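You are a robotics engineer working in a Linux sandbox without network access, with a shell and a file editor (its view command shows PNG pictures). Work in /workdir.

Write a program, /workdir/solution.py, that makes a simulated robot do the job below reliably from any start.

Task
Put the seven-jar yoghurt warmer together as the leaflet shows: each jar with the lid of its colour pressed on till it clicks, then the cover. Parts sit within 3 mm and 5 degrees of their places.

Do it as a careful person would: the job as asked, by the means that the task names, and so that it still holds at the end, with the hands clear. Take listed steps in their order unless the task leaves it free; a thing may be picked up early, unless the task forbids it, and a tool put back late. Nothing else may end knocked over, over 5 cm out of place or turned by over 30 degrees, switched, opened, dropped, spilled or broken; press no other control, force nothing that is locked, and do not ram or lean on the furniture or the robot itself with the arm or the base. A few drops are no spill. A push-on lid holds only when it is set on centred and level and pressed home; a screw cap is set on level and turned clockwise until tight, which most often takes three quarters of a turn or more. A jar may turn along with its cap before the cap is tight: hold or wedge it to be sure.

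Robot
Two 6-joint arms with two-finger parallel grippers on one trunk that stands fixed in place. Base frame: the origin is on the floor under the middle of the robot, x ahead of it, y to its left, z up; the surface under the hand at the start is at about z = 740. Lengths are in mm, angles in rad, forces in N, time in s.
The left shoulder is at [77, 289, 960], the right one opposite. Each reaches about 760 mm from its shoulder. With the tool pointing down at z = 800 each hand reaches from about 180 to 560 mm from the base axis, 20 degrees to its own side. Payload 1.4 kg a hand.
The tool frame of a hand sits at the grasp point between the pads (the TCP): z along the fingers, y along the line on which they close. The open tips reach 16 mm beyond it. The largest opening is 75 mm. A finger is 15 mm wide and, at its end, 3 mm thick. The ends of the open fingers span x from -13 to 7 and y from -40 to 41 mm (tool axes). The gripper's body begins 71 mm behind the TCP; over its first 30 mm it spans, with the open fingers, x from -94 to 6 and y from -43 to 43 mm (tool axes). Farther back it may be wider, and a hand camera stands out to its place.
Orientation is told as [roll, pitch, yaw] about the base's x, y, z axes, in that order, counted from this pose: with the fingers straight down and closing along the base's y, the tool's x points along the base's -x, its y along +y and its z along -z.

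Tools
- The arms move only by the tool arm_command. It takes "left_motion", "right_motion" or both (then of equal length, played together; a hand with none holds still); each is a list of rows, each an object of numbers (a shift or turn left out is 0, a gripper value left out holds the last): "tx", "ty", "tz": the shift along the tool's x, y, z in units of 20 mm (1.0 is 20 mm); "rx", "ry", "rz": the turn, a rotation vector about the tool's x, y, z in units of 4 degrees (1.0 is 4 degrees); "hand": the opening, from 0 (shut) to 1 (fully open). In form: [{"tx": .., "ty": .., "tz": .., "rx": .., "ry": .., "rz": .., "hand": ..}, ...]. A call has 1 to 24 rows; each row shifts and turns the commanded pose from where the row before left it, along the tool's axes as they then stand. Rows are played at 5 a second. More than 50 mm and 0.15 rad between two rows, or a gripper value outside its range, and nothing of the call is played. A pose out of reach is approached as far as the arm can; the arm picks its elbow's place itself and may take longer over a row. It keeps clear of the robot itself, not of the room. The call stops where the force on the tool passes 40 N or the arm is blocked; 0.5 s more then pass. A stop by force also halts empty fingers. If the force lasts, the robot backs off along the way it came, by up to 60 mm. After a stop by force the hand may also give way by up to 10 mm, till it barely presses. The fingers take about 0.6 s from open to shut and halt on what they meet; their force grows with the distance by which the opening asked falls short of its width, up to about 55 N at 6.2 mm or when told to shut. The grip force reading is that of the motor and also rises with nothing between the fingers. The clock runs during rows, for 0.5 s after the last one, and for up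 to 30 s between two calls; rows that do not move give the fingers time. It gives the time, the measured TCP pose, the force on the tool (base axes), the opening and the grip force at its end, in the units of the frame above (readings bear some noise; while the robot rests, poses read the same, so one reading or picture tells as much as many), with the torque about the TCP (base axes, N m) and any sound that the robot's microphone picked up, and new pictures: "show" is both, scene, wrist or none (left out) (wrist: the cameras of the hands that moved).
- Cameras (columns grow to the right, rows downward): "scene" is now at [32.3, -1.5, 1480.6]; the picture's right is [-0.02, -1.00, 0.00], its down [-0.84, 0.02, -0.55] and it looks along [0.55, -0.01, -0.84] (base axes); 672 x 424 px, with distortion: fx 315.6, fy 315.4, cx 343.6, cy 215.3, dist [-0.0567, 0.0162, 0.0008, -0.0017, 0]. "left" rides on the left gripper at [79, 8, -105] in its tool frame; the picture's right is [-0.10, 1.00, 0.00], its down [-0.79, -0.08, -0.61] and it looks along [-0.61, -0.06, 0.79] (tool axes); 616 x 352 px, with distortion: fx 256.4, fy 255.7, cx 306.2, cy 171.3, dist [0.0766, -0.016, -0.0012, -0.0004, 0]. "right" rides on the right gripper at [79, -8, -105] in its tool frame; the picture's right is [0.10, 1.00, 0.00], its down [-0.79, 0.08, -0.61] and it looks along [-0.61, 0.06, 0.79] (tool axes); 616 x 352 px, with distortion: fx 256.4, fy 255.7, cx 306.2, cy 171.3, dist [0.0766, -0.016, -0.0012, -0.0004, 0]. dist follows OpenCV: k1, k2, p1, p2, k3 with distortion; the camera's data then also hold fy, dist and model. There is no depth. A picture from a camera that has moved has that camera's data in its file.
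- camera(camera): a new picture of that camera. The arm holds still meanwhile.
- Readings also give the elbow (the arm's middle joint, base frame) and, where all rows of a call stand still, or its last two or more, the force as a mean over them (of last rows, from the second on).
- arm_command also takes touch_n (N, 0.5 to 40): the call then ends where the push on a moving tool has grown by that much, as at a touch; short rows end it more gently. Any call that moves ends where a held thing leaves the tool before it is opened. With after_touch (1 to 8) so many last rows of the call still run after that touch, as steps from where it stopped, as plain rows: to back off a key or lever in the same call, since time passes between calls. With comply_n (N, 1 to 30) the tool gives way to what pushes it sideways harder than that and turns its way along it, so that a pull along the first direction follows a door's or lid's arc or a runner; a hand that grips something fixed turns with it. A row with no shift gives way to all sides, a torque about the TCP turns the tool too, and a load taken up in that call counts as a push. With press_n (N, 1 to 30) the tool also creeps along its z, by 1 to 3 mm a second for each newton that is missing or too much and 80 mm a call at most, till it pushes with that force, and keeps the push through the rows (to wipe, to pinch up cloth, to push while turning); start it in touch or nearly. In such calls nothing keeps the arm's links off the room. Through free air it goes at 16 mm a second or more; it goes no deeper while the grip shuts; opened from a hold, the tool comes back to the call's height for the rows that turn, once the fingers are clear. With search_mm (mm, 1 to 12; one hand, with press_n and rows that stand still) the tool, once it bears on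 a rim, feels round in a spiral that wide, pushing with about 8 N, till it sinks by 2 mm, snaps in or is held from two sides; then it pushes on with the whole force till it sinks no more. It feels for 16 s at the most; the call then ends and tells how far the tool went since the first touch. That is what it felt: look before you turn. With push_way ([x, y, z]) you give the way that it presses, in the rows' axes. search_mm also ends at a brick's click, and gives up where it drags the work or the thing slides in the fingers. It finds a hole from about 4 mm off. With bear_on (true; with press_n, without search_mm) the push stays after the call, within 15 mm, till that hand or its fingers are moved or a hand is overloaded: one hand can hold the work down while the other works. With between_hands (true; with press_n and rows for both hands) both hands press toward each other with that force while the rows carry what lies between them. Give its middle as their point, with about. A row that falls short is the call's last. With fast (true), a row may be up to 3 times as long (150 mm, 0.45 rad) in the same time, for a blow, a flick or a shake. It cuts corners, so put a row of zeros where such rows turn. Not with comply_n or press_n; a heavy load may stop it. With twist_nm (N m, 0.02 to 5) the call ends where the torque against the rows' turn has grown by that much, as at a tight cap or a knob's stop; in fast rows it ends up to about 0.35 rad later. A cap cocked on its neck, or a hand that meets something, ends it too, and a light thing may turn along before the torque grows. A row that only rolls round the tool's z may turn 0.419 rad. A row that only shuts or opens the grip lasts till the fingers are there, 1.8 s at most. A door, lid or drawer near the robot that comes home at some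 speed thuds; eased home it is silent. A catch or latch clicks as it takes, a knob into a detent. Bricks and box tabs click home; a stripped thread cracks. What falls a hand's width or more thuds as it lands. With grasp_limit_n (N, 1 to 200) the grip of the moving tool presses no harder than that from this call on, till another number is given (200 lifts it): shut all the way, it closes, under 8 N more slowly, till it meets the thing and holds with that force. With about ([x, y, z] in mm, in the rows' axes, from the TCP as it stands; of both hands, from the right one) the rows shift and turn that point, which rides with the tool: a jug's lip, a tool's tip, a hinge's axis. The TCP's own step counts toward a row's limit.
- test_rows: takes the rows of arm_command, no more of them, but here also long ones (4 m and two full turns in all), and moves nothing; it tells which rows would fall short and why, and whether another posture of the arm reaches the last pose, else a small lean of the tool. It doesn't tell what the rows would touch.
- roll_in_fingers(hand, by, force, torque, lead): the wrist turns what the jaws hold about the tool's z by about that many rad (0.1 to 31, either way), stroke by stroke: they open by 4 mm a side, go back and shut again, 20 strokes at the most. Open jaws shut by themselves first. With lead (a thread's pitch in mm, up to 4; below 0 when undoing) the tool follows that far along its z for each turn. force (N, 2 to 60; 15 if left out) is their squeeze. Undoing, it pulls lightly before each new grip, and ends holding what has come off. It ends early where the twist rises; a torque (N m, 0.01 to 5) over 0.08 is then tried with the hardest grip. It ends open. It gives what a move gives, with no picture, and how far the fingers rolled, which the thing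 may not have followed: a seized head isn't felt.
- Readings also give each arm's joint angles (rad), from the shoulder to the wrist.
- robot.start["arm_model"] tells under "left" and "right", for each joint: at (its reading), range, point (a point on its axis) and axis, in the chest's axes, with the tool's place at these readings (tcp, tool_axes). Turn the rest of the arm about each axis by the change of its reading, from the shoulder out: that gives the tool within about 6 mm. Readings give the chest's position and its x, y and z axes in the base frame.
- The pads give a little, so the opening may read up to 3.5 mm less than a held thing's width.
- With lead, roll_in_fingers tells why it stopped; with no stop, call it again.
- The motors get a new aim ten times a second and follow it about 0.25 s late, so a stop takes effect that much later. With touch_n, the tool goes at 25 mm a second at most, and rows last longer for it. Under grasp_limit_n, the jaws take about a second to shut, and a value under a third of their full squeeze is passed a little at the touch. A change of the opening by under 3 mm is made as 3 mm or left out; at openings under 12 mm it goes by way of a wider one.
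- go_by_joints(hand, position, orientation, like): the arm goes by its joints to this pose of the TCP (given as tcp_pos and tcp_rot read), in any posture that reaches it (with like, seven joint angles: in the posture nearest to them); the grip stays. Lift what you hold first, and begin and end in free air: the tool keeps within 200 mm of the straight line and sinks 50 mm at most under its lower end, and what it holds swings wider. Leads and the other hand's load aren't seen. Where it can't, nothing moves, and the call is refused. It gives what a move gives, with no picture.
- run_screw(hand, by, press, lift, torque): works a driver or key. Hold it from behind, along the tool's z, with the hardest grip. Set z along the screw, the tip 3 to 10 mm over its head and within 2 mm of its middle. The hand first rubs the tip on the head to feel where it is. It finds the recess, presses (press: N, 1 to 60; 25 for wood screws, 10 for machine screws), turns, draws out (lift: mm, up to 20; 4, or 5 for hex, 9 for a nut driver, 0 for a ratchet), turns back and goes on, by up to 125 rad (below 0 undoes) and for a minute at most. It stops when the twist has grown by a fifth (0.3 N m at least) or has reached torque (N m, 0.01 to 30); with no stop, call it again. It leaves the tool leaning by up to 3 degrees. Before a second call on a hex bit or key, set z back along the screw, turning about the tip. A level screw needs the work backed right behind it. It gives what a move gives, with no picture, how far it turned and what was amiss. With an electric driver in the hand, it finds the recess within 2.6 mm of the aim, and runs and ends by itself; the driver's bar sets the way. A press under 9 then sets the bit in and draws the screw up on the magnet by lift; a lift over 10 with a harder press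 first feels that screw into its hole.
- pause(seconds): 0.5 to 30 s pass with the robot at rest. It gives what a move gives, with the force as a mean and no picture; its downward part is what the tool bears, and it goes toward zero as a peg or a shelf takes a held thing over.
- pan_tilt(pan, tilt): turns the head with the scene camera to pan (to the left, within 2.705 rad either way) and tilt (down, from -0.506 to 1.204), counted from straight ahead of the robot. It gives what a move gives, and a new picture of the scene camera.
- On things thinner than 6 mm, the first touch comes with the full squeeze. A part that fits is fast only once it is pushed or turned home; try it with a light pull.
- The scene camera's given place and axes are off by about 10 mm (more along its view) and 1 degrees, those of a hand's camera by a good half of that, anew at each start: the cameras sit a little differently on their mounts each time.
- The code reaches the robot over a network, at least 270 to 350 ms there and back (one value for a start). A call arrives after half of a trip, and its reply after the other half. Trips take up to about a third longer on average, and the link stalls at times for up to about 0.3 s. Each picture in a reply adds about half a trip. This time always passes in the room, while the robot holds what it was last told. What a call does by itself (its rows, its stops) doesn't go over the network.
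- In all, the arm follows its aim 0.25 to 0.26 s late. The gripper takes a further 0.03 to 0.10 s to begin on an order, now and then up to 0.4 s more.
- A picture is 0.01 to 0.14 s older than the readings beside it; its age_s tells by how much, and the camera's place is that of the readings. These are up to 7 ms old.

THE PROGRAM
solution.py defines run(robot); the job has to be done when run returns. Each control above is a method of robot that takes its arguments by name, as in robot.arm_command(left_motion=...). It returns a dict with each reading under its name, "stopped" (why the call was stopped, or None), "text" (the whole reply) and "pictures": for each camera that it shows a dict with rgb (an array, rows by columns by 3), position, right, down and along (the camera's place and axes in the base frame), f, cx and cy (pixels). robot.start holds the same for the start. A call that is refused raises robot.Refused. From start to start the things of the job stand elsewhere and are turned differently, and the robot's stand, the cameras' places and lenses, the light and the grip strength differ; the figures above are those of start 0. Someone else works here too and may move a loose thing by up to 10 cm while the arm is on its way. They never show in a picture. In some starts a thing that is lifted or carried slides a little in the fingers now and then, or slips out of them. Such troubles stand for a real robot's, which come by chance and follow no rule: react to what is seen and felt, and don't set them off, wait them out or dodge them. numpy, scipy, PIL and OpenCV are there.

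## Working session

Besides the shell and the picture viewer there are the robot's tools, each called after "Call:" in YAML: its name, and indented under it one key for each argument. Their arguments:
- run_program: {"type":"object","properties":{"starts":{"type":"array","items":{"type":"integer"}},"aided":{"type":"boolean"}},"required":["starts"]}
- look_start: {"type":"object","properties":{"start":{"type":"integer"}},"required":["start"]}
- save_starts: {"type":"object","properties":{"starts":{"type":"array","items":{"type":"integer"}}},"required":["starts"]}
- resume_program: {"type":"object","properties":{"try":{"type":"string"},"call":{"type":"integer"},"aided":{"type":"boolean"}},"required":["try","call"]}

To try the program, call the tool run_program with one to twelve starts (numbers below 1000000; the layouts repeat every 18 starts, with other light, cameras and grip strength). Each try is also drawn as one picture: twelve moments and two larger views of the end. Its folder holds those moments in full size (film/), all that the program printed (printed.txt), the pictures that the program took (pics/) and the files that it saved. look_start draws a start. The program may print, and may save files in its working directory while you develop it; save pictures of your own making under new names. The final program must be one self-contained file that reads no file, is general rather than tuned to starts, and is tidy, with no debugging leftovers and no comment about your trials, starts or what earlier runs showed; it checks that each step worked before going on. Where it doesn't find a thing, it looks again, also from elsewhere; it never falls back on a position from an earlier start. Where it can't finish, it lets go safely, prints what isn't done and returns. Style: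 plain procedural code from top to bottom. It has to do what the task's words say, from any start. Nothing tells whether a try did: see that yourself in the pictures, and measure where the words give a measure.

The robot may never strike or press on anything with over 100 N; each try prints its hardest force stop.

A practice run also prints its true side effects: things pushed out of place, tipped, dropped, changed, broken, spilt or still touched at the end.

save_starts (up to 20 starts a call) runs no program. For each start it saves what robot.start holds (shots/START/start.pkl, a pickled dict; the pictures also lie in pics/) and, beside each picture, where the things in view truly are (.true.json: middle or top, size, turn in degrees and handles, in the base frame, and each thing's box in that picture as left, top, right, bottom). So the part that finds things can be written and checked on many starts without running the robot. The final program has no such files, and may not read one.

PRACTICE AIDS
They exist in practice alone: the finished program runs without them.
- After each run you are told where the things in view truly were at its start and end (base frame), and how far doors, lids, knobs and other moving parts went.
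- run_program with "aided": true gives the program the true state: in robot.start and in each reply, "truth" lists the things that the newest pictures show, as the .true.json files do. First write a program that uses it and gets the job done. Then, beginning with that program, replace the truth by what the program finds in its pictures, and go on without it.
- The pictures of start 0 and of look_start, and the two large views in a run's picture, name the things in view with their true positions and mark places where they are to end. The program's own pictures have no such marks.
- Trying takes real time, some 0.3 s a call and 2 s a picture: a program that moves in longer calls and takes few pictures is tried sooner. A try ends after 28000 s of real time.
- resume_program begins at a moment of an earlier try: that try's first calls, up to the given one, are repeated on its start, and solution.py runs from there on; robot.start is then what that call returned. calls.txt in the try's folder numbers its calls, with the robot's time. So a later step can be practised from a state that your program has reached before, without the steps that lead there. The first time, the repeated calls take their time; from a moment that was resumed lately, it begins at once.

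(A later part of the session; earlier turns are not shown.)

View /workdir/tmp/a.png

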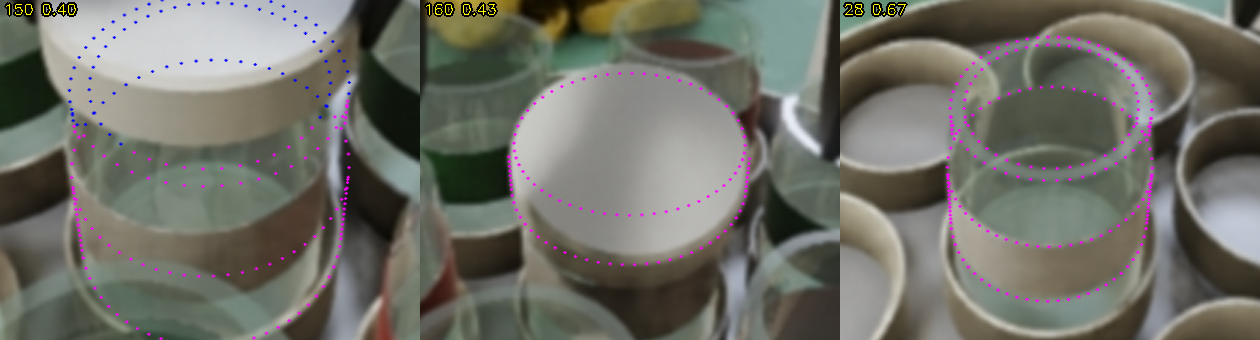

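```bash
cd /workdir && wc -l src/*.py && cat src/a_vision.py
```

```text
  421 src/a_vision.py
  222 src/b_arm.py
  515 src/c_job.py
 1158 total
"""Puts the seven-jar yoghurt warmer together: jars, lids, cover. Lengths are in mm."""
import itertools
from types import SimpleNamespace

import cv2
import numpy as np
from scipy.ndimage import distance_transform_edt, gaussian_filter1d, maximum_filter, median_filter
from scipy.optimize import least_squares
from scipy.spatial.transform import Rotation

UP = np.array([0.0, 0.0, 1.0])
TABLE_Z, BOARD_Z = 740.0, 750.0
WELL_SPACING, WELL_RADIUS, WELL_RIM, WELL_FLOOR = 72.0, 30.3, 50.6, 32.0
BAND_MIDDLE = 37.6
FINGER = np.array([[4.2, 59.9, -61], [4.2, 45.7, -27.2], [4.2, 40.85, 0], [4.2, 38.1, 0],
                   [-8.65, 38.1, 0], [-39, 39.3, -35]])
OWN, PLAIN, RIDGE = 0, 1, 2


# ---------------------------------------------------------------- geometry

def frame(at=(0, 0, 0), turn=(0, 0, 0)):
    pose = np.eye(4)
    pose[:3, :3] = Rotation.from_rotvec(turn).as_matrix()
    pose[:3, 3] = at
    return pose


def place(pose, points):
    return np.asarray(points, float) @ pose[:3, :3].T + pose[:3, 3]


def turn_of(matrix):
    return Rotation.from_matrix(matrix[:3, :3]).as_rotvec()


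def nudged(pose, step):
    """The pose shifted by step[:3] and turned about its own origin by step[3:], in base axes."""
    new = frame(pose[:3, 3] + step[:3], step[3:])
    new[:3, :3] = new[:3, :3] @ pose[:3, :3]
    return new


def way_between(start, end):
    """The step that nudges the first pose onto the second."""
    return np.r_[end[:3, 3] - start[:3, 3], turn_of(end @ np.linalg.inv(start))]


def shifted(pose, shift):
    return frame(shift) @ pose


def heading(angle):
    return np.stack([np.cos(angle), np.sin(angle), 0 * angle], -1)


def bearing(vector):
    return np.arctan2(vector[..., 1], vector[..., 0])


def apart(first, second):
    """Level distance."""
    return np.linalg.norm(np.subtract(first, second)[..., :2], axis=-1)


def lean(pose, upright=np.eye(4)):
    """Degrees between the z axes of two poses."""
    return np.degrees(np.arccos(min(pose[:3, 2] @ upright[:3, 2], 1)))


def ramp(value, low, high):
    return np.clip((value - low) / (high - low), 0, 1)


# ---------------------------------------------------------------- shapes

def round_shape(edges, slope=0.0, spacing=3.0):
    """Outline of a turned body as a function of the eye's place; the body lies left of each edge."""
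    ends = {'near': (-1, 0, 1, 0), 'brim': (1, 0, -1, 0), 'far': (1, 0, -1, 2), 'ring': (0, 0, 0, 2),
            'right': (1, 0, 1, 0), 'left': (-1, 0, -1, 0)}
    rows, kinds = [], []
    for part, kind, *size in edges:
        first, last = np.r_[ends[part][:2], size[:2]], np.r_[ends[part][2:], size[-2:]]
        length = abs(last[3] - first[3]) or np.pi * first[2] * (2 if part == 'ring' else 1)
        count = max(2, round(length / spacing / (1 if first[3] == last[3] else 0.5)))
        along = (np.arange(count) + 0.5)[:, None, None] / count + np.array([[0], [0.01]])
        rows.append(first + along * (last - first))
        kinds += [kind] * count
    side, half_turns, radius, height = np.vstack(rows).T

    def outline(eye):
        eye = eye[..., None, None, :]
        tangent = (radius + slope * (eye[..., 2] - height)) / np.hypot(eye[..., 0], eye[..., 1])
        angle = bearing(eye) + side * np.arccos(np.clip(tangent, -1, 1)) + half_turns * np.pi
        points = heading(angle) * radius[..., None] + height[..., None] * UP
        return points[..., 0, :, :], points[..., 1, :, :], np.array(kinds)
    return outline


def well_centres():
    return np.vstack([[0, 0, 0], WELL_SPACING * heading(np.arange(6) * np.pi / 3)])


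WELL = round_shape([('ring', RIDGE, WELL_RADIUS, WELL_RIM)], spacing=5)
LIP = round_shape([('ring', RIDGE, 108.4, 58.0)], spacing=5)
JAR = round_shape([('near', OWN, 27.25, 27.5), ('brim', OWN, 27.25, 47.7),
                   ('right', OWN, 27.25, 27.5, 27.25, 47.7), ('left', OWN, 27.25, 47.7, 27.25, 27.5),
                   ('ring', PLAIN, 25.6, 68.0), ('ring', PLAIN, 22.15, 68.0), ('far', PLAIN, 27.25, 47.7),
                   ('right', PLAIN, 25.5, 60.0, 25.5, 67.0), ('left', PLAIN, 25.5, 67.0, 25.5, 60.0)])
GLASS = round_shape([('near', OWN, 27.0, 0.0), ('far', OWN, 25.6, 68.0),
                     ('right', OWN, 27.0, 0.0, 27.0, 60.0), ('left', OWN, 27.0, 60.0, 27.0, 0.0)])
FALLEN_JAR = round_shape([('near', OWN, 27.25, 27.5), ('brim', OWN, 27.25, 47.7),
                          ('right', OWN, 27.25, 27.5, 27.25, 47.7), ('left', OWN, 27.25, 47.7, 27.25, 27.5),
                          ('ring', PLAIN, 25.6, 68.0), ('ring', PLAIN, 22.15, 68.0), ('ring', PLAIN, 26.5, 0.0),
                          ('right', PLAIN, 25.5, 60.0, 25.5, 67.0), ('left', PLAIN, 25.5, 67.0, 25.5, 60.0),
                          ('right', PLAIN, 27.0, 2.0, 27.0, 26.0), ('left', PLAIN, 27.0, 26.0, 27.0, 2.0)])
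LID = round_shape([('near', OWN, 29.0, 0.0), ('far', OWN, 27.65, 13.15), ('brim', PLAIN, 27.65, 13.15),
                   ('right', OWN, 29.0, 0.0, 29.0, 11.5), ('left', OWN, 29.0, 11.5, 29.0, 0.0)])
KNOB = round_shape([('near', OWN, 10.3, 68.0), ('far', OWN, 14.2, 94.0), ('brim', PLAIN, 14.2, 94.0),
                    ('right', OWN, 10.3, 68.0, 16.1, 90.0), ('left', OWN, 16.1, 90.0, 10.3, 68.0)], 0.27, 2.0)


# shoulder: height of the rim; opaque: radius, foot and top of the part that blocks the view;
# grip, width: how high and how wide the finger ends hold it
JARS = SimpleNamespace(name='jar', outline=JAR, radius=27.3, height=68.0, shoulder=68.0,
                       opaque=(27.25, 27.5, 47.7), grip=42.0, width=53.0)
FALLEN = SimpleNamespace(name='jar', outline=FALLEN_JAR, radius=27.3, height=54.5, shoulder=68.0,
                         opaque=(27.25, 27.5, 47.7), grip=19.0, width=53.0)
LIDS = SimpleNamespace(name='lid', outline=LID, radius=29.0, height=13.2, shoulder=13.2,
                       opaque=(29.0, 0.0, 12.5), grip=4.3, width=57.0)
COVER = SimpleNamespace(name='cover', outline=KNOB, radius=117.0, height=94.0, shoulder=66.0,
                        opaque=(14.0, 68.0, 94.0), grip=77.0, width=31.0)
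WARMER = SimpleNamespace(radius=120.0, height=105.0, shoulder=105.0)


def warmer_outline(eye):
    parts = [LIP(eye)]
    points, ahead, kinds = WELL(eye)
    parts += [(points + centre, ahead + centre, kinds) for centre in well_centres()]
    return [np.concatenate(part) for part in zip(*parts)]


def posed(outline, pose):
    def moved(eye):
        points, ahead, kinds = outline(place(np.linalg.inv(pose), eye))
        return place(pose, points), place(pose, ahead), kinds
    return moved


def lying(yaw):
    """The pose of a jar on its side with its mouth toward yaw and its band over the origin."""
    return frame(JARS.radius * UP - BAND_MIDDLE * heading(yaw), np.pi / 2 * heading(yaw + np.pi / 2))


def in_sight(outline, at, things):
    """The outline standing at a place among things, without the edges that they hide."""
    def visible(eye):
        points, ahead, kinds = outline(eye - at)
        points, ahead, seen = points + at, ahead + at, np.ones(len(kinds), bool)
        for thing in things:
            radius, foot, top = thing.kind.opaque
            start, way = points - thing.at, eye - points
            enter, leave = (np.clip((z - start[:, 2]) / way[:, 2], 0, 1) for z in (foot, top - 0.3))
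            nearest = np.clip(-(start * way)[:, :2].sum(1) / (way[:, :2] ** 2).sum(1), enter, leave)
            seen &= (leave <= enter) | (apart(start + nearest[:, None] * way, 0) > radius - 0.7)
        return points[seen], ahead[seen], kinds[seen]
    return visible


def filled_warmer(things):
    parts = [in_sight(warmer_outline, 0, things)] + [in_sight(thing.kind.outline, thing.at, things) for thing in things]
    return lambda eye: [np.concatenate(column) for column in zip(*(part(eye) for part in parts))]


def finger_outline(eye):
    """Silhouette of the fully open fingers, in the tip's axes."""
    along = np.concatenate([k + (np.arange(n) + 0.5) / n for k, n in enumerate([24, 16, 2, 4, 22])])
    here, after, before = (np.stack([np.interp(along + d, range(len(FINGER)), column) for column in FINGER.T], -1)
                           for d in (0, 0.002, -0.002))
    return np.vstack([here, here * [1, -1, 1]]), np.vstack([after, before * [1, -1, 1]]), np.full(2 * len(here), OWN)


# ---------------------------------------------------------------- pictures

def given_pose(picture):
    pose = frame(picture['position'])
    pose[:3, :3] = Rotation.from_matrix(np.transpose([picture[k] for k in ('right', 'down', 'along')])).as_matrix()
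    return pose


def view_of(picture, pose, balance=1.0):
    rgb = cv2.GaussianBlur((picture['rgb'] * balance).astype(np.float32), (0, 0), 0.6)
    free = np.zeros(rgb.shape[:2], np.float32)
    free[3:-3, 3:-3] = 1
    lens = np.array([[picture['f'], 0, picture['cx']], [0, picture.get('fy', picture['f']), picture['cy']], [0, 0, 1]])
    return SimpleNamespace(pose=pose, rgb=rgb, free=free, lens=lens, dist=picture.get('dist', np.zeros(5)))


def hide(view, points, margin=1):
    """Marks what lies behind the convex body spanned by the points as not seen."""
    hull = cv2.convexHull(np.rint(np.clip(project(view, points), -2000, 2000)).astype(np.int32))
    cv2.fillConvexPoly(view.free, hull, 0)
    cv2.polylines(view.free, [hull], True, 0, 2 * margin + 1)


def project(view, points):
    local = (points - view.pose[:3, 3]) @ view.pose[:3, :3]
    depth = np.maximum(local[..., 2], 1)
    x, y = local[..., 0] / depth, local[..., 1] / depth
    k1, k2, p1, p2, k3 = view.dist
    r2 = np.minimum(x * x + y * y, 3)
    gain = 1 + r2 * (k1 + r2 * (k2 + r2 * k3))
    bent = np.stack([x * gain + 2 * p1 * x * y + p2 * (r2 + 2 * x * x),
                     y * gain + 2 * p2 * x * y + p1 * (r2 + 2 * y * y)], -1)
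    return bent * np.diag(view.lens)[:2] + view.lens[:2, 2]


def sample(image, pixels):
    flat = pixels.reshape(-1, 2)
    grid = np.resize(flat.astype(np.float32), (len(flat) // 1000 + 1, 1000, 2))
    values = cv2.remap(image, grid, None, cv2.INTER_LINEAR, borderMode=cv2.BORDER_REPLICATE)
    return values.reshape((-1,) + image.shape[2:])[:len(flat)].reshape(pixels.shape[:-1] + image.shape[2:])


def edge_pixels(view, points, ahead):
    """Where edge points fall in the picture, and the outward normals there."""
    pixels = project(view, points)
    normals = (project(view, ahead) - pixels)[..., ::-1] * [-1, 1]
    return pixels, normals / (np.linalg.norm(normals, axis=-1, keepdims=True) + 1e-9)


def likeness(view, colour):
    """For each pixel, from 0 to 1, how much it looks like the colour."""
    red, green, blue = np.moveaxis(view.rgb, -1, 0)
    total = red + green + blue + 20
    if colour == 'red':
        return ramp((red - np.maximum(green, blue)) / total, 0.12, 0.3)
    if colour == 'green':
        return ramp((green - np.maximum(red, blue)) / total, 0.06, 0.2)
    if colour == 'blue':
        return ramp(np.minimum(blue - red, 3 * (blue - green)) / total, 0.01, 0.12)
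    if colour == 'dark':
        return ramp(view.rgb.max(-1), 110, 50)
    if colour == 'bright':
        return ramp(view.rgb.min(-1) / cv2.GaussianBlur(view.rgb.max(-1) + 5, (0, 0), 12), 0.5, 1.1)
    return ramp(np.ptp(view.rgb, axis=-1) / total, 0.15, 0.06) * ramp(total, 150, 250)


def evidence(view, colour, pixels, normals, kinds, reach=1.0):
    """How strongly the picture shows an edge of the given kind at each pixel; kinds runs along axis 0."""
    strength = np.zeros(pixels.shape[:-1], np.float32)
    for kind in set(kinds):
        at, out = pixels[kinds == kind], normals[kinds == kind]
        if kind == RIDGE:
            shade = np.sqrt(view.rgb.mean(-1) + 4)
            before, after = (sample(shade, at + sign * (reach + 1) * out) for sign in (-1, 1))
            value = np.maximum(sample(shade, at) - 0.75 * np.maximum(before, after) - 0.25 * np.minimum(before, after), 0)
            value = value / (value + 0.8)
        else:
            value = np.linalg.norm(sample(view.rgb, at + reach * out) - sample(view.rgb, at - reach * out), axis=-1)
            value = value / (value + 25)
            if kind == OWN and colour:
                like = likeness(view, colour)
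                value *= 0.6 + 0.6 * (sample(like, at - (reach + 1.5) * out) - sample(like, at + (reach + 1.5) * out))
            else:
                value *= 0.6
        strength[kinds == kind] = value
    return strength


def edge_lines(view, outline, pose):
    """The visible edge points of a shape: pixels, normals, kinds, and their shift per step of the pose."""
    points, ahead, kinds = outline(place(np.linalg.inv(pose), view.pose[:3, 3]))
    pixels, normals = edge_pixels(view, place(pose, points), place(pose, ahead))
    steps = np.diag([0.1] * 3 + [0.001] * 3)
    slopes = np.stack([((project(view, place(nudged(pose, step), points)) - pixels) * normals).sum(-1) / step.max()
                       for step in steps], -1)
    seen = sample(view.free, pixels) > 0.5
    return pixels[seen], normals[seen], kinds[seen], slopes[seen]


def edge_profiles(view, colour, pixels, normals, kinds, width):
    offsets = np.arange(-width, width + 0.1, 0.5)
    lines = pixels[:, None] + offsets[:, None] * normals[:, None]
    along = normals[:, None, ::-1] * [-1, 1]
    across = np.broadcast_to(normals[:, None], lines.shape)
    profiles = sum(evidence(view, colour, lines + k * along, across, kinds) for k in (-1, 0, 1)) / 3
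    return offsets, profiles * sample(view.free, lines)


def fit(view, outline, colour, guess, spread):
    """Lays a shape's outline onto the picture's edges.

    spread is how far the guess may be off (x, y, z in mm, then three turns in degrees).
    Returns the pose and the share of the visible outline that lies on edges.
    """
    spread = np.r_[spread[:3], np.radians(spread[3:])] + 1e-6
    random = np.random.default_rng(0)
    step, scatter = np.zeros(6), spread.copy()
    for _ in range(3):
        pixels, normals, kinds, slopes = edge_lines(view, outline, nudged(guess, step))
        if len(pixels) < 12:
            return guess, 0.0
        unsure = np.sqrt(np.mean(slopes ** 2 @ scatter ** 2))
        offsets, profiles = edge_profiles(view, colour, pixels, normals, kinds, np.ceil(min(3 * unsure, 40)) + 3)
        centre, shape = np.zeros(6), np.diag(scatter ** 2)
        for _ in range(6):
            trials = random.multivariate_normal(centre, 1.5 * shape, 1500, method='cholesky')
            shifts = trials @ slopes.T
            blur = max(0.25 * shifts.std(0).mean(), 0.5)
            soft = gaussian_filter1d(profiles, 2 * blur, axis=1) - gaussian_filter1d(profiles, 8 * blur, axis=1)
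            index = np.clip(np.rint(2 * (shifts - offsets[0])).astype(int), 0, len(offsets) - 1)
            score = soft[np.arange(len(pixels)), index].mean(1)
            score -= 0.01 * score.max() * (((trials + step) / spread) ** 2).sum(1)
            best = trials[np.argsort(score)[-40:]]
            centre, shape = best.mean(0), np.cov(best.T) + np.diag((0.01 * spread) ** 2)
        step, scatter = step + centre, scatter * 0.4
    for width in (2.5, 1.5, 1.5):
        pixels, normals, kinds, slopes = edge_lines(view, outline, nudged(guess, step))
        if len(pixels) < 12:
            return guess, 0.0
        offsets, profiles = edge_profiles(view, colour, pixels, normals, kinds, width + 0.5)
        peak = profiles[:, 1:-1].argmax(1) + 1
        before, top, after = (profiles[np.arange(len(peak)), peak + k] for k in (-1, 0, 1))
        miss = offsets[peak] + 0.25 * np.clip((after - before) / np.maximum(2 * top - before - after, 1e-6), -1, 1)
        weight = top * (top >= np.maximum(before, after)) * (top > 0.1)
        change = np.zeros(6)
        for _ in range(8):
            trust = weight / (0.5 ** 2 + (miss - slopes @ change) ** 2)
            change = np.linalg.solve((slopes.T * trust) @ slopes + np.diag(4 / spread ** 2),
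                                     slopes.T @ (trust * miss) - 4 * step / spread ** 2)
        step = step + change
    return nudged(guess, step), float(np.mean(ramp(weight, 0.1, 0.25) * (abs(miss - slopes @ change) < 0.8)))


def scan(view, outline, colour, centre, half, cell):
    """Scores an upright shape at each spot of a level grid. Returns the spots and their scores.

    With a colour the score is that colour's contrast across the outline, without one the strength of its edges.
    """
    xs, ys = (np.arange(-h, h + 0.1, cell) for h in half)
    spots = centre + np.stack(np.meshgrid(xs, ys, [0.0], indexing='ij'), -1)[:, :, 0]
    scores = np.zeros(spots.shape[:2])
    like = likeness(view, colour) if colour else None
    for rows in np.array_split(np.arange(len(xs)), spots.size // 15000 + 1):
        points, ahead, kinds = outline(view.pose[:3, 3] - spots[rows])
        used = np.flatnonzero(kinds == OWN)[::3] if colour else np.arange(len(kinds))
        pixels, normals = (np.moveaxis(part, 2, 0) for part in
                           edge_pixels(view, *(edge[:, :, used] + spots[rows, :, None] for edge in (points, ahead))))
        free = sample(view.free, pixels)
        if colour:
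            aside = normals * 5 * view.lens[0, 0] / np.linalg.norm(spots[rows] - view.pose[:3, 3], axis=-1)[..., None]
            contrast = (sample(like, pixels - aside) - sample(like, pixels + aside)) * free
            scores[rows] = np.sort(contrast, 0)[:len(used) * 3 // 4].mean(0)
        else:
            strength = evidence(view, None, pixels, normals, kinds, 1.3) * free
            scores[rows] = strength.sum(0) / np.maximum(free.sum(0), 0.7 * len(kinds))
    return spots, scores


def find_warmer(view, centre, half):
    """Looks for the pattern of seven wells. Returns its pose (yaw within a sixth of a turn) and support."""
    cell, yaws, found = 2.0, np.radians(np.arange(0, 60, 3)), []
    for rise in (0, 16, -16, 32, -32):
        spots, scores = scan(view, WELL, None, centre + rise * UP, np.add(half, WELL_SPACING), cell)
        near = maximum_filter(scores, 5)
        totals = [sum(np.roll(near, -np.rint(well[:2] / cell).astype(int), (0, 1))
                      for well in place(frame(turn=yaw * UP), well_centres())) for yaw in yaws]
        k, i, j = np.unravel_index(np.argmax(totals), np.shape(totals))
        pose, _ = fit(view, warmer_outline, None, frame(spots[i, j], yaws[k] * UP), [4, 4, 8, 2.5, 2.5, 2])
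        found.append(fit(view, warmer_outline, None, pose, [2, 2, 4, 1.5, 1.5, 1]))
        if found[-1][1] > 0.6:
            break
    return max(found, key=lambda candidate: candidate[1])


def find_fallen(view, colour, centre, half):
    """Looks for jars on their sides. Returns the likeliest as (merit, support, pose), the best first."""
    yaws = np.radians(np.arange(0, 180, 18))
    spots, scores = zip(*(scan(view, posed(FALLEN_JAR, lying(yaw)), colour, centre, half, 5) for yaw in yaws))
    best, found = np.max(scores, 0), []
    peaks = np.argwhere((best == maximum_filter(best, 7)) & (best > 0.05))
    for i, j in sorted(peaks, key=lambda peak: -best[tuple(peak)])[:5]:
        for yaw in yaws[np.argmax(np.array(scores)[:, i, j])] + np.array([0, np.pi]):
            pose, _ = fit(view, FALLEN_JAR, colour, shifted(lying(yaw), spots[0][i, j]), [5, 5, 6, 2, 2, 8])
            pose, support = fit(view, FALLEN_JAR, colour, pose, [2, 2, 2, 1, 1, 2])
            found.append((best[i, j] * support, support, pose))
    return sorted(found, key=lambda candidate: -candidate[0])


def locate(view, thing, guess, spread):
    """The pose of a thing that is expected near the guess, or None where the picture does not show it there."""
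    pose, support = fit(view, thing.kind.outline, thing.colour, guess, spread)
    if max(spread) > 4:
        pose, support = fit(view, thing.kind.outline, thing.colour, pose, np.minimum(spread, 2))
    return pose if support > 0.45 else None


def identify(view, thing, guess, spread):
    """Like locate, for a thing that has yet to show that it has the right colour."""
    pose = locate(view, thing, guess, spread)
    if pose is None:
        return None
    pixels, normals, kinds, _ = edge_lines(view, thing.kind.outline, pose)
    inside = (pixels - 3 * normals)[kinds == OWN]
    return pose if len(inside) > 10 and sample(likeness(view, thing.colour), inside).mean() > 0.22 else None


def colour_balance(view, warmer):
    """Gains that make the floors of the empty wells look grey."""
    pixels = project(view, place(warmer, well_centres() + WELL_FLOOR * UP))[:, None] + np.mgrid[-1:2, -1:2].reshape(2, -1).T
    floor = np.median(sample(view.rgb, pixels)[sample(view.free, pixels) > 0.5], axis=0)
    return floor.mean() / floor


def label_yaw(view, warmer):
    """The direction of the well that is next to the warmer's blue label, or None."""
    yaws = turn_of(warmer)[2] + np.arange(6) * np.pi / 3
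    patch = 120 * heading(yaws[:, None, None] + np.linspace(-0.25, 0.25, 9)[:, None]) + np.arange(22, 52, 4)[:, None] * UP
    blue = sample(likeness(view, 'blue'), project(view, warmer[:3, 3] + patch)).mean((1, 2))
    return yaws[blue.argmax()] if blue.max() > 0.04 + 2 * np.sort(blue)[-2] else None
```

```bash
cd /workdir && cat src/b_arm.py
```

```text
# ---------------------------------------------------------------- arms

FULL_OPENING = 75.0
STRETCH_LIMIT = 503.0
CLEAR_Z = 875.0
TOOL_DOWN = np.diag([-1.0, 1.0, -1.0])


class Trouble(Exception):
    """A step did not work."""


def named(thing):
    return f'the {thing.colour} {thing.kind.name}'


def tool_pose(arm):
    pose = frame(arm.reply[arm.name + '_tcp_pos'])
    pose[:3, :3] = Rotation.from_euler('xyz', arm.reply[arm.name + '_tcp_rot']).as_matrix() @ TOOL_DOWN
    return pose


def chain(arm, angles):
    """The tool's pose in the chest's axes at these joint angles."""
    pose = np.eye(4)
    for axis, point, change in zip(arm.model['axis'], arm.model['point'], np.subtract(angles, arm.model['at'])):
        pose = pose @ frame(point, np.multiply(axis, change)) @ frame(np.negative(point))
    return pose @ frame(arm.model['tcp'], turn_of(np.transpose(arm.model['tool_axes'])))


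def tool_to_tip(arm, angles, errors):
    """From the tool as read to the true finger ends; errors are seven joint offsets and a turn of the hand."""
    return np.linalg.inv(chain(arm, angles)) @ chain(arm, np.add(angles, errors[:7])) @ frame((1, 0, 16), errors[7:10])


def take_reply(arm, reply):
    arm.reply = reply
    arm.clicked = arm.clicked or 'snap' in str(reply.get('heard'))
    arm.to_tip = tool_to_tip(arm, reply[arm.name + '_joint angles'], arm.errors)


def tip_pose(arm):
    return tool_pose(arm) @ arm.to_tip


def gap(arm):
    return arm.reply[arm.name + '_finger_gap']


def hand_pose(at, yaw, tilt):
    """The finger ends at a place, closing level, pointing down and by tilt (degrees) toward yaw (rad)."""
    pose = frame(at)
    pose[:3, :3] = Rotation.from_euler('yz', [-np.radians(tilt), yaw]).as_matrix() @ TOOL_DOWN
    return pose


def outward(arm, at):
    return bearing(at - arm.shoulder)


def stretch(arm, goal):
    """How far the wrist would be from the shoulder with the finger ends at the goal."""
    wrist = place(goal @ np.linalg.inv(arm.to_tip), [-44, 0, -240]) - arm.shoulder
    return np.hypot(np.hypot(wrist[0], wrist[1]) - 20, wrist[2])


def within_reach(arm, goal):
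    """The goal, drawn toward the shoulder as far as the arm needs."""
    inward = -3 * heading(outward(arm, goal[:3, 3]))
    for _ in range(100):
        if stretch(arm, goal) < STRETCH_LIMIT:
            break
        goal = shifted(goal, inward)
    return goal


def make_arm(robot, name):
    arm = SimpleNamespace(robot=robot, name=name, model=robot.start['arm_model'][name], errors=np.zeros(10),
                          balance=1.0, held=None, clicked=False)
    take_reply(arm, robot.start)
    base = np.add(robot.start['chest position'], arm.model['point'][0])
    arm.shoulder = np.array([base[0], base[1], robot.start['chest position'][2]])
    arm.eye = np.linalg.inv(tip_pose(arm)) @ given_pose(robot.start['pictures'][name])
    side = np.sign(base[1])
    arm.rest = hand_pose(arm.shoulder + [190, side * 190, 10], side * np.pi / 4, 20)
    return arm


def command(arm, rows, **options):
    """Plays rows, in as many calls as they need; a stop ends them."""
    for first in range(0, len(rows), 24):
        shown = {} if first + 24 >= len(rows) else {'show': 'none'}
        take_reply(arm, arm.robot.arm_command(**{arm.name + '_motion': rows[first:first + 24], **options, **shown}))
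        if arm.held and gap(arm) < arm.held.kind.width / 2:
            thing, arm.held = arm.held, None
            raise Trouble(f'{named(thing)} is not in the fingers')
        stop = arm.reply['stopped'] or ('out of reach' in arm.reply['text'] and 'does not reach that far')
        if stop:
            return stop
    return None


def rows_to(arm, goals, step):
    """Rows that lead the finger ends from where they are read through the goals, easing in and out."""
    rows, here = [], tool_pose(arm)
    for goal in goals:
        start, way = here, way_between(here, goal @ np.linalg.inv(arm.to_tip))
        count = int(1.5 * max(np.linalg.norm(way[:3]) / step, np.linalg.norm(way[3:]) / 0.14)) + 1
        for share in np.arange(1, count + 1) / count:
            there = nudged(start, way * share ** 2 * (3 - 2 * share))
            change = np.linalg.inv(here) @ there
            values = np.r_[change[:3, 3] / 20, np.degrees(turn_of(change)) / 4]
            rows.append(dict(zip(('tx', 'ty', 'tz', 'rx', 'ry', 'rz'), values.tolist())))
            here = there
    return rows


def move(arm, *goals, opening=None, step=45, look=False):
    """Moves through free air. With look, returns the hand camera's view from the last goal."""
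    rows = rows_to(arm, goals, step) + [{'tx': 0.0} for _ in range(2 if look or not goals else 0)]
    if opening is not None:
        rows[0]['hand'] = opening / FULL_OPENING
    stop = command(arm, rows, show='wrist' if look else 'none')
    if stop:
        raise Trouble(f'the {arm.name} arm {stop}')
    return hand_view(arm) if look else None


def hand_view(arm):
    """The newest picture of the hand's camera, with the hand itself masked out."""
    tip = tip_pose(arm)
    view = view_of(arm.reply['pictures'][arm.name], tip @ arm.eye, arm.balance)
    base = [[4.2, 61, -66], [4.2, 61, -80], [4.2, 38, -80], [-70, 40, -70]]
    for side in (1, -1):
        finger = np.vstack([FINGER, base]) - [0, (FULL_OPENING - gap(arm)) / 2, 0]
        for part in (finger[1:6], finger[[0, 1, 5, 6, 7, 8, 9]]):
            hide(view, place(tip, part * [1, side, 1]))
    hide(view, place(tip, [[x, y, z] for x in (5, -40) for y in (-45, 45) for z in (-64, -110)]))
    return view


def travel(arm, goal, **options):
    """Takes the empty hand up clear of all that stands on the table, across, and down onto the goal."""
    above = [within_reach(arm, shifted(pose, UP * (CLEAR_Z - pose[2, 3])))
             for pose in (tip_pose(arm), goal) if pose[2, 3] < CLEAR_Z - 10]
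    return move(arm, *above, within_reach(arm, goal), **options)


def settle(arm, goal, tolerance):
    """Corrects what the soft joints have left over."""
    for _ in range(4):
        if np.linalg.norm(tip_pose(arm)[:3, 3] - goal[:3, 3]) > tolerance:
            move(arm, goal)


def lower(arm, goal):
    """Comes down gently onto the goal. Returns how far above it the hand is held up."""
    for _ in range(4):
        before = tip_pose(arm)[2, 3]
        stop = command(arm, rows_to(arm, [goal], 6), touch_n=9)
        after = tip_pose(arm)[2, 3]
        if not stop or after < goal[2, 3] + 1.5 or after > before - 1.5:
            break
    return after - goal[2, 3]


def grip(arm, opening):
    command(arm, [{'hand': opening / FULL_OPENING}])


# ---------------------------------------------------------------- calibration

def calibrate_fingers(arm, views):
    """Finds where the camera sits relative to the open fingers."""
    found = []
    for view in views:
        bare = SimpleNamespace(**{**vars(view), 'pose': arm.eye, 'free': np.ones_like(view.free)})
        pose, support = fit(bare, finger_outline, 'dark', np.eye(4), [5, 5, 6, 0.7, 0.7, 0.7])
        if support > 0.7:
            found.append(np.r_[pose[:3, 3], turn_of(pose)])
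    if not found:
        raise Trouble(f'the {arm.name} camera does not show its fingers')
    middle = np.median(found, axis=0)
    arm.eye = np.linalg.inv(frame(middle[:3], middle[3:])) @ arm.eye


def calibrate_arm(arm, warmer):
    """Looks at the empty warmer from several sides and finds how the true hand lies off its readings."""
    centre, sights = warmer[:3, 3], []
    yaw = outward(arm, centre)
    for turn, tilt, back, height in [(0, 22, 110, 180), (-25, 30, 110, 140), (0, 32, 50, 140), (25, 22, 110, 150)]:
        facing = yaw + np.radians(turn)
        goal = hand_pose(centre - back * heading(facing) + height * UP, facing, tilt)
        view = travel(arm, goal, opening=FULL_OPENING, look=True)
        if not sights:
            calibrate_fingers(arm, [view, view_of(arm.robot.start['pictures'][arm.name], arm.eye)])
            view = hand_view(arm)
        pose, support = find_warmer(view, centre, (60, 60))
        if support > 0.5:
            sixths = np.rint(turn_of(warmer @ np.linalg.inv(pose))[2] / (np.pi / 3))
            pose = pose @ frame(turn=sixths * np.pi / 3 * UP)
            sights.append(SimpleNamespace(tool=tool_pose(arm), angles=arm.reply[arm.name + '_joint angles'],
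                                          warmer=np.linalg.inv(tip_pose(arm)) @ pose, gains=colour_balance(view, pose)))
    if len(sights) < 2:
        raise Trouble(f'the {arm.name} camera does not find the warmer')

    def standing(x):
        return nudged(warmer, np.r_[x[10:12], 0, 0, 0, x[12]])

    def misfit(x):
        errors = [np.linalg.inv(standing(x)) @ s.tool @ tool_to_tip(arm, s.angles, x) @ s.warmer for s in sights]
        tcp_error = place(tool_to_tip(arm, sights[0].angles, x), [-1, 0, -16])
        return np.r_[np.ravel([np.r_[e[:3, 3] / [1.5, 1.5, 1], turn_of(e) / 0.007] for e in errors]),
                     x[:7] / 0.05, x[7:10] / 0.01, tcp_error / 4]

    solved = least_squares(misfit, np.zeros(13), loss='soft_l1').x
    arm.errors = solved[:10]
    take_reply(arm, arm.reply)
    arm.balance = np.median([s.gains for s in sights], axis=0)
    return standing(solved)
```

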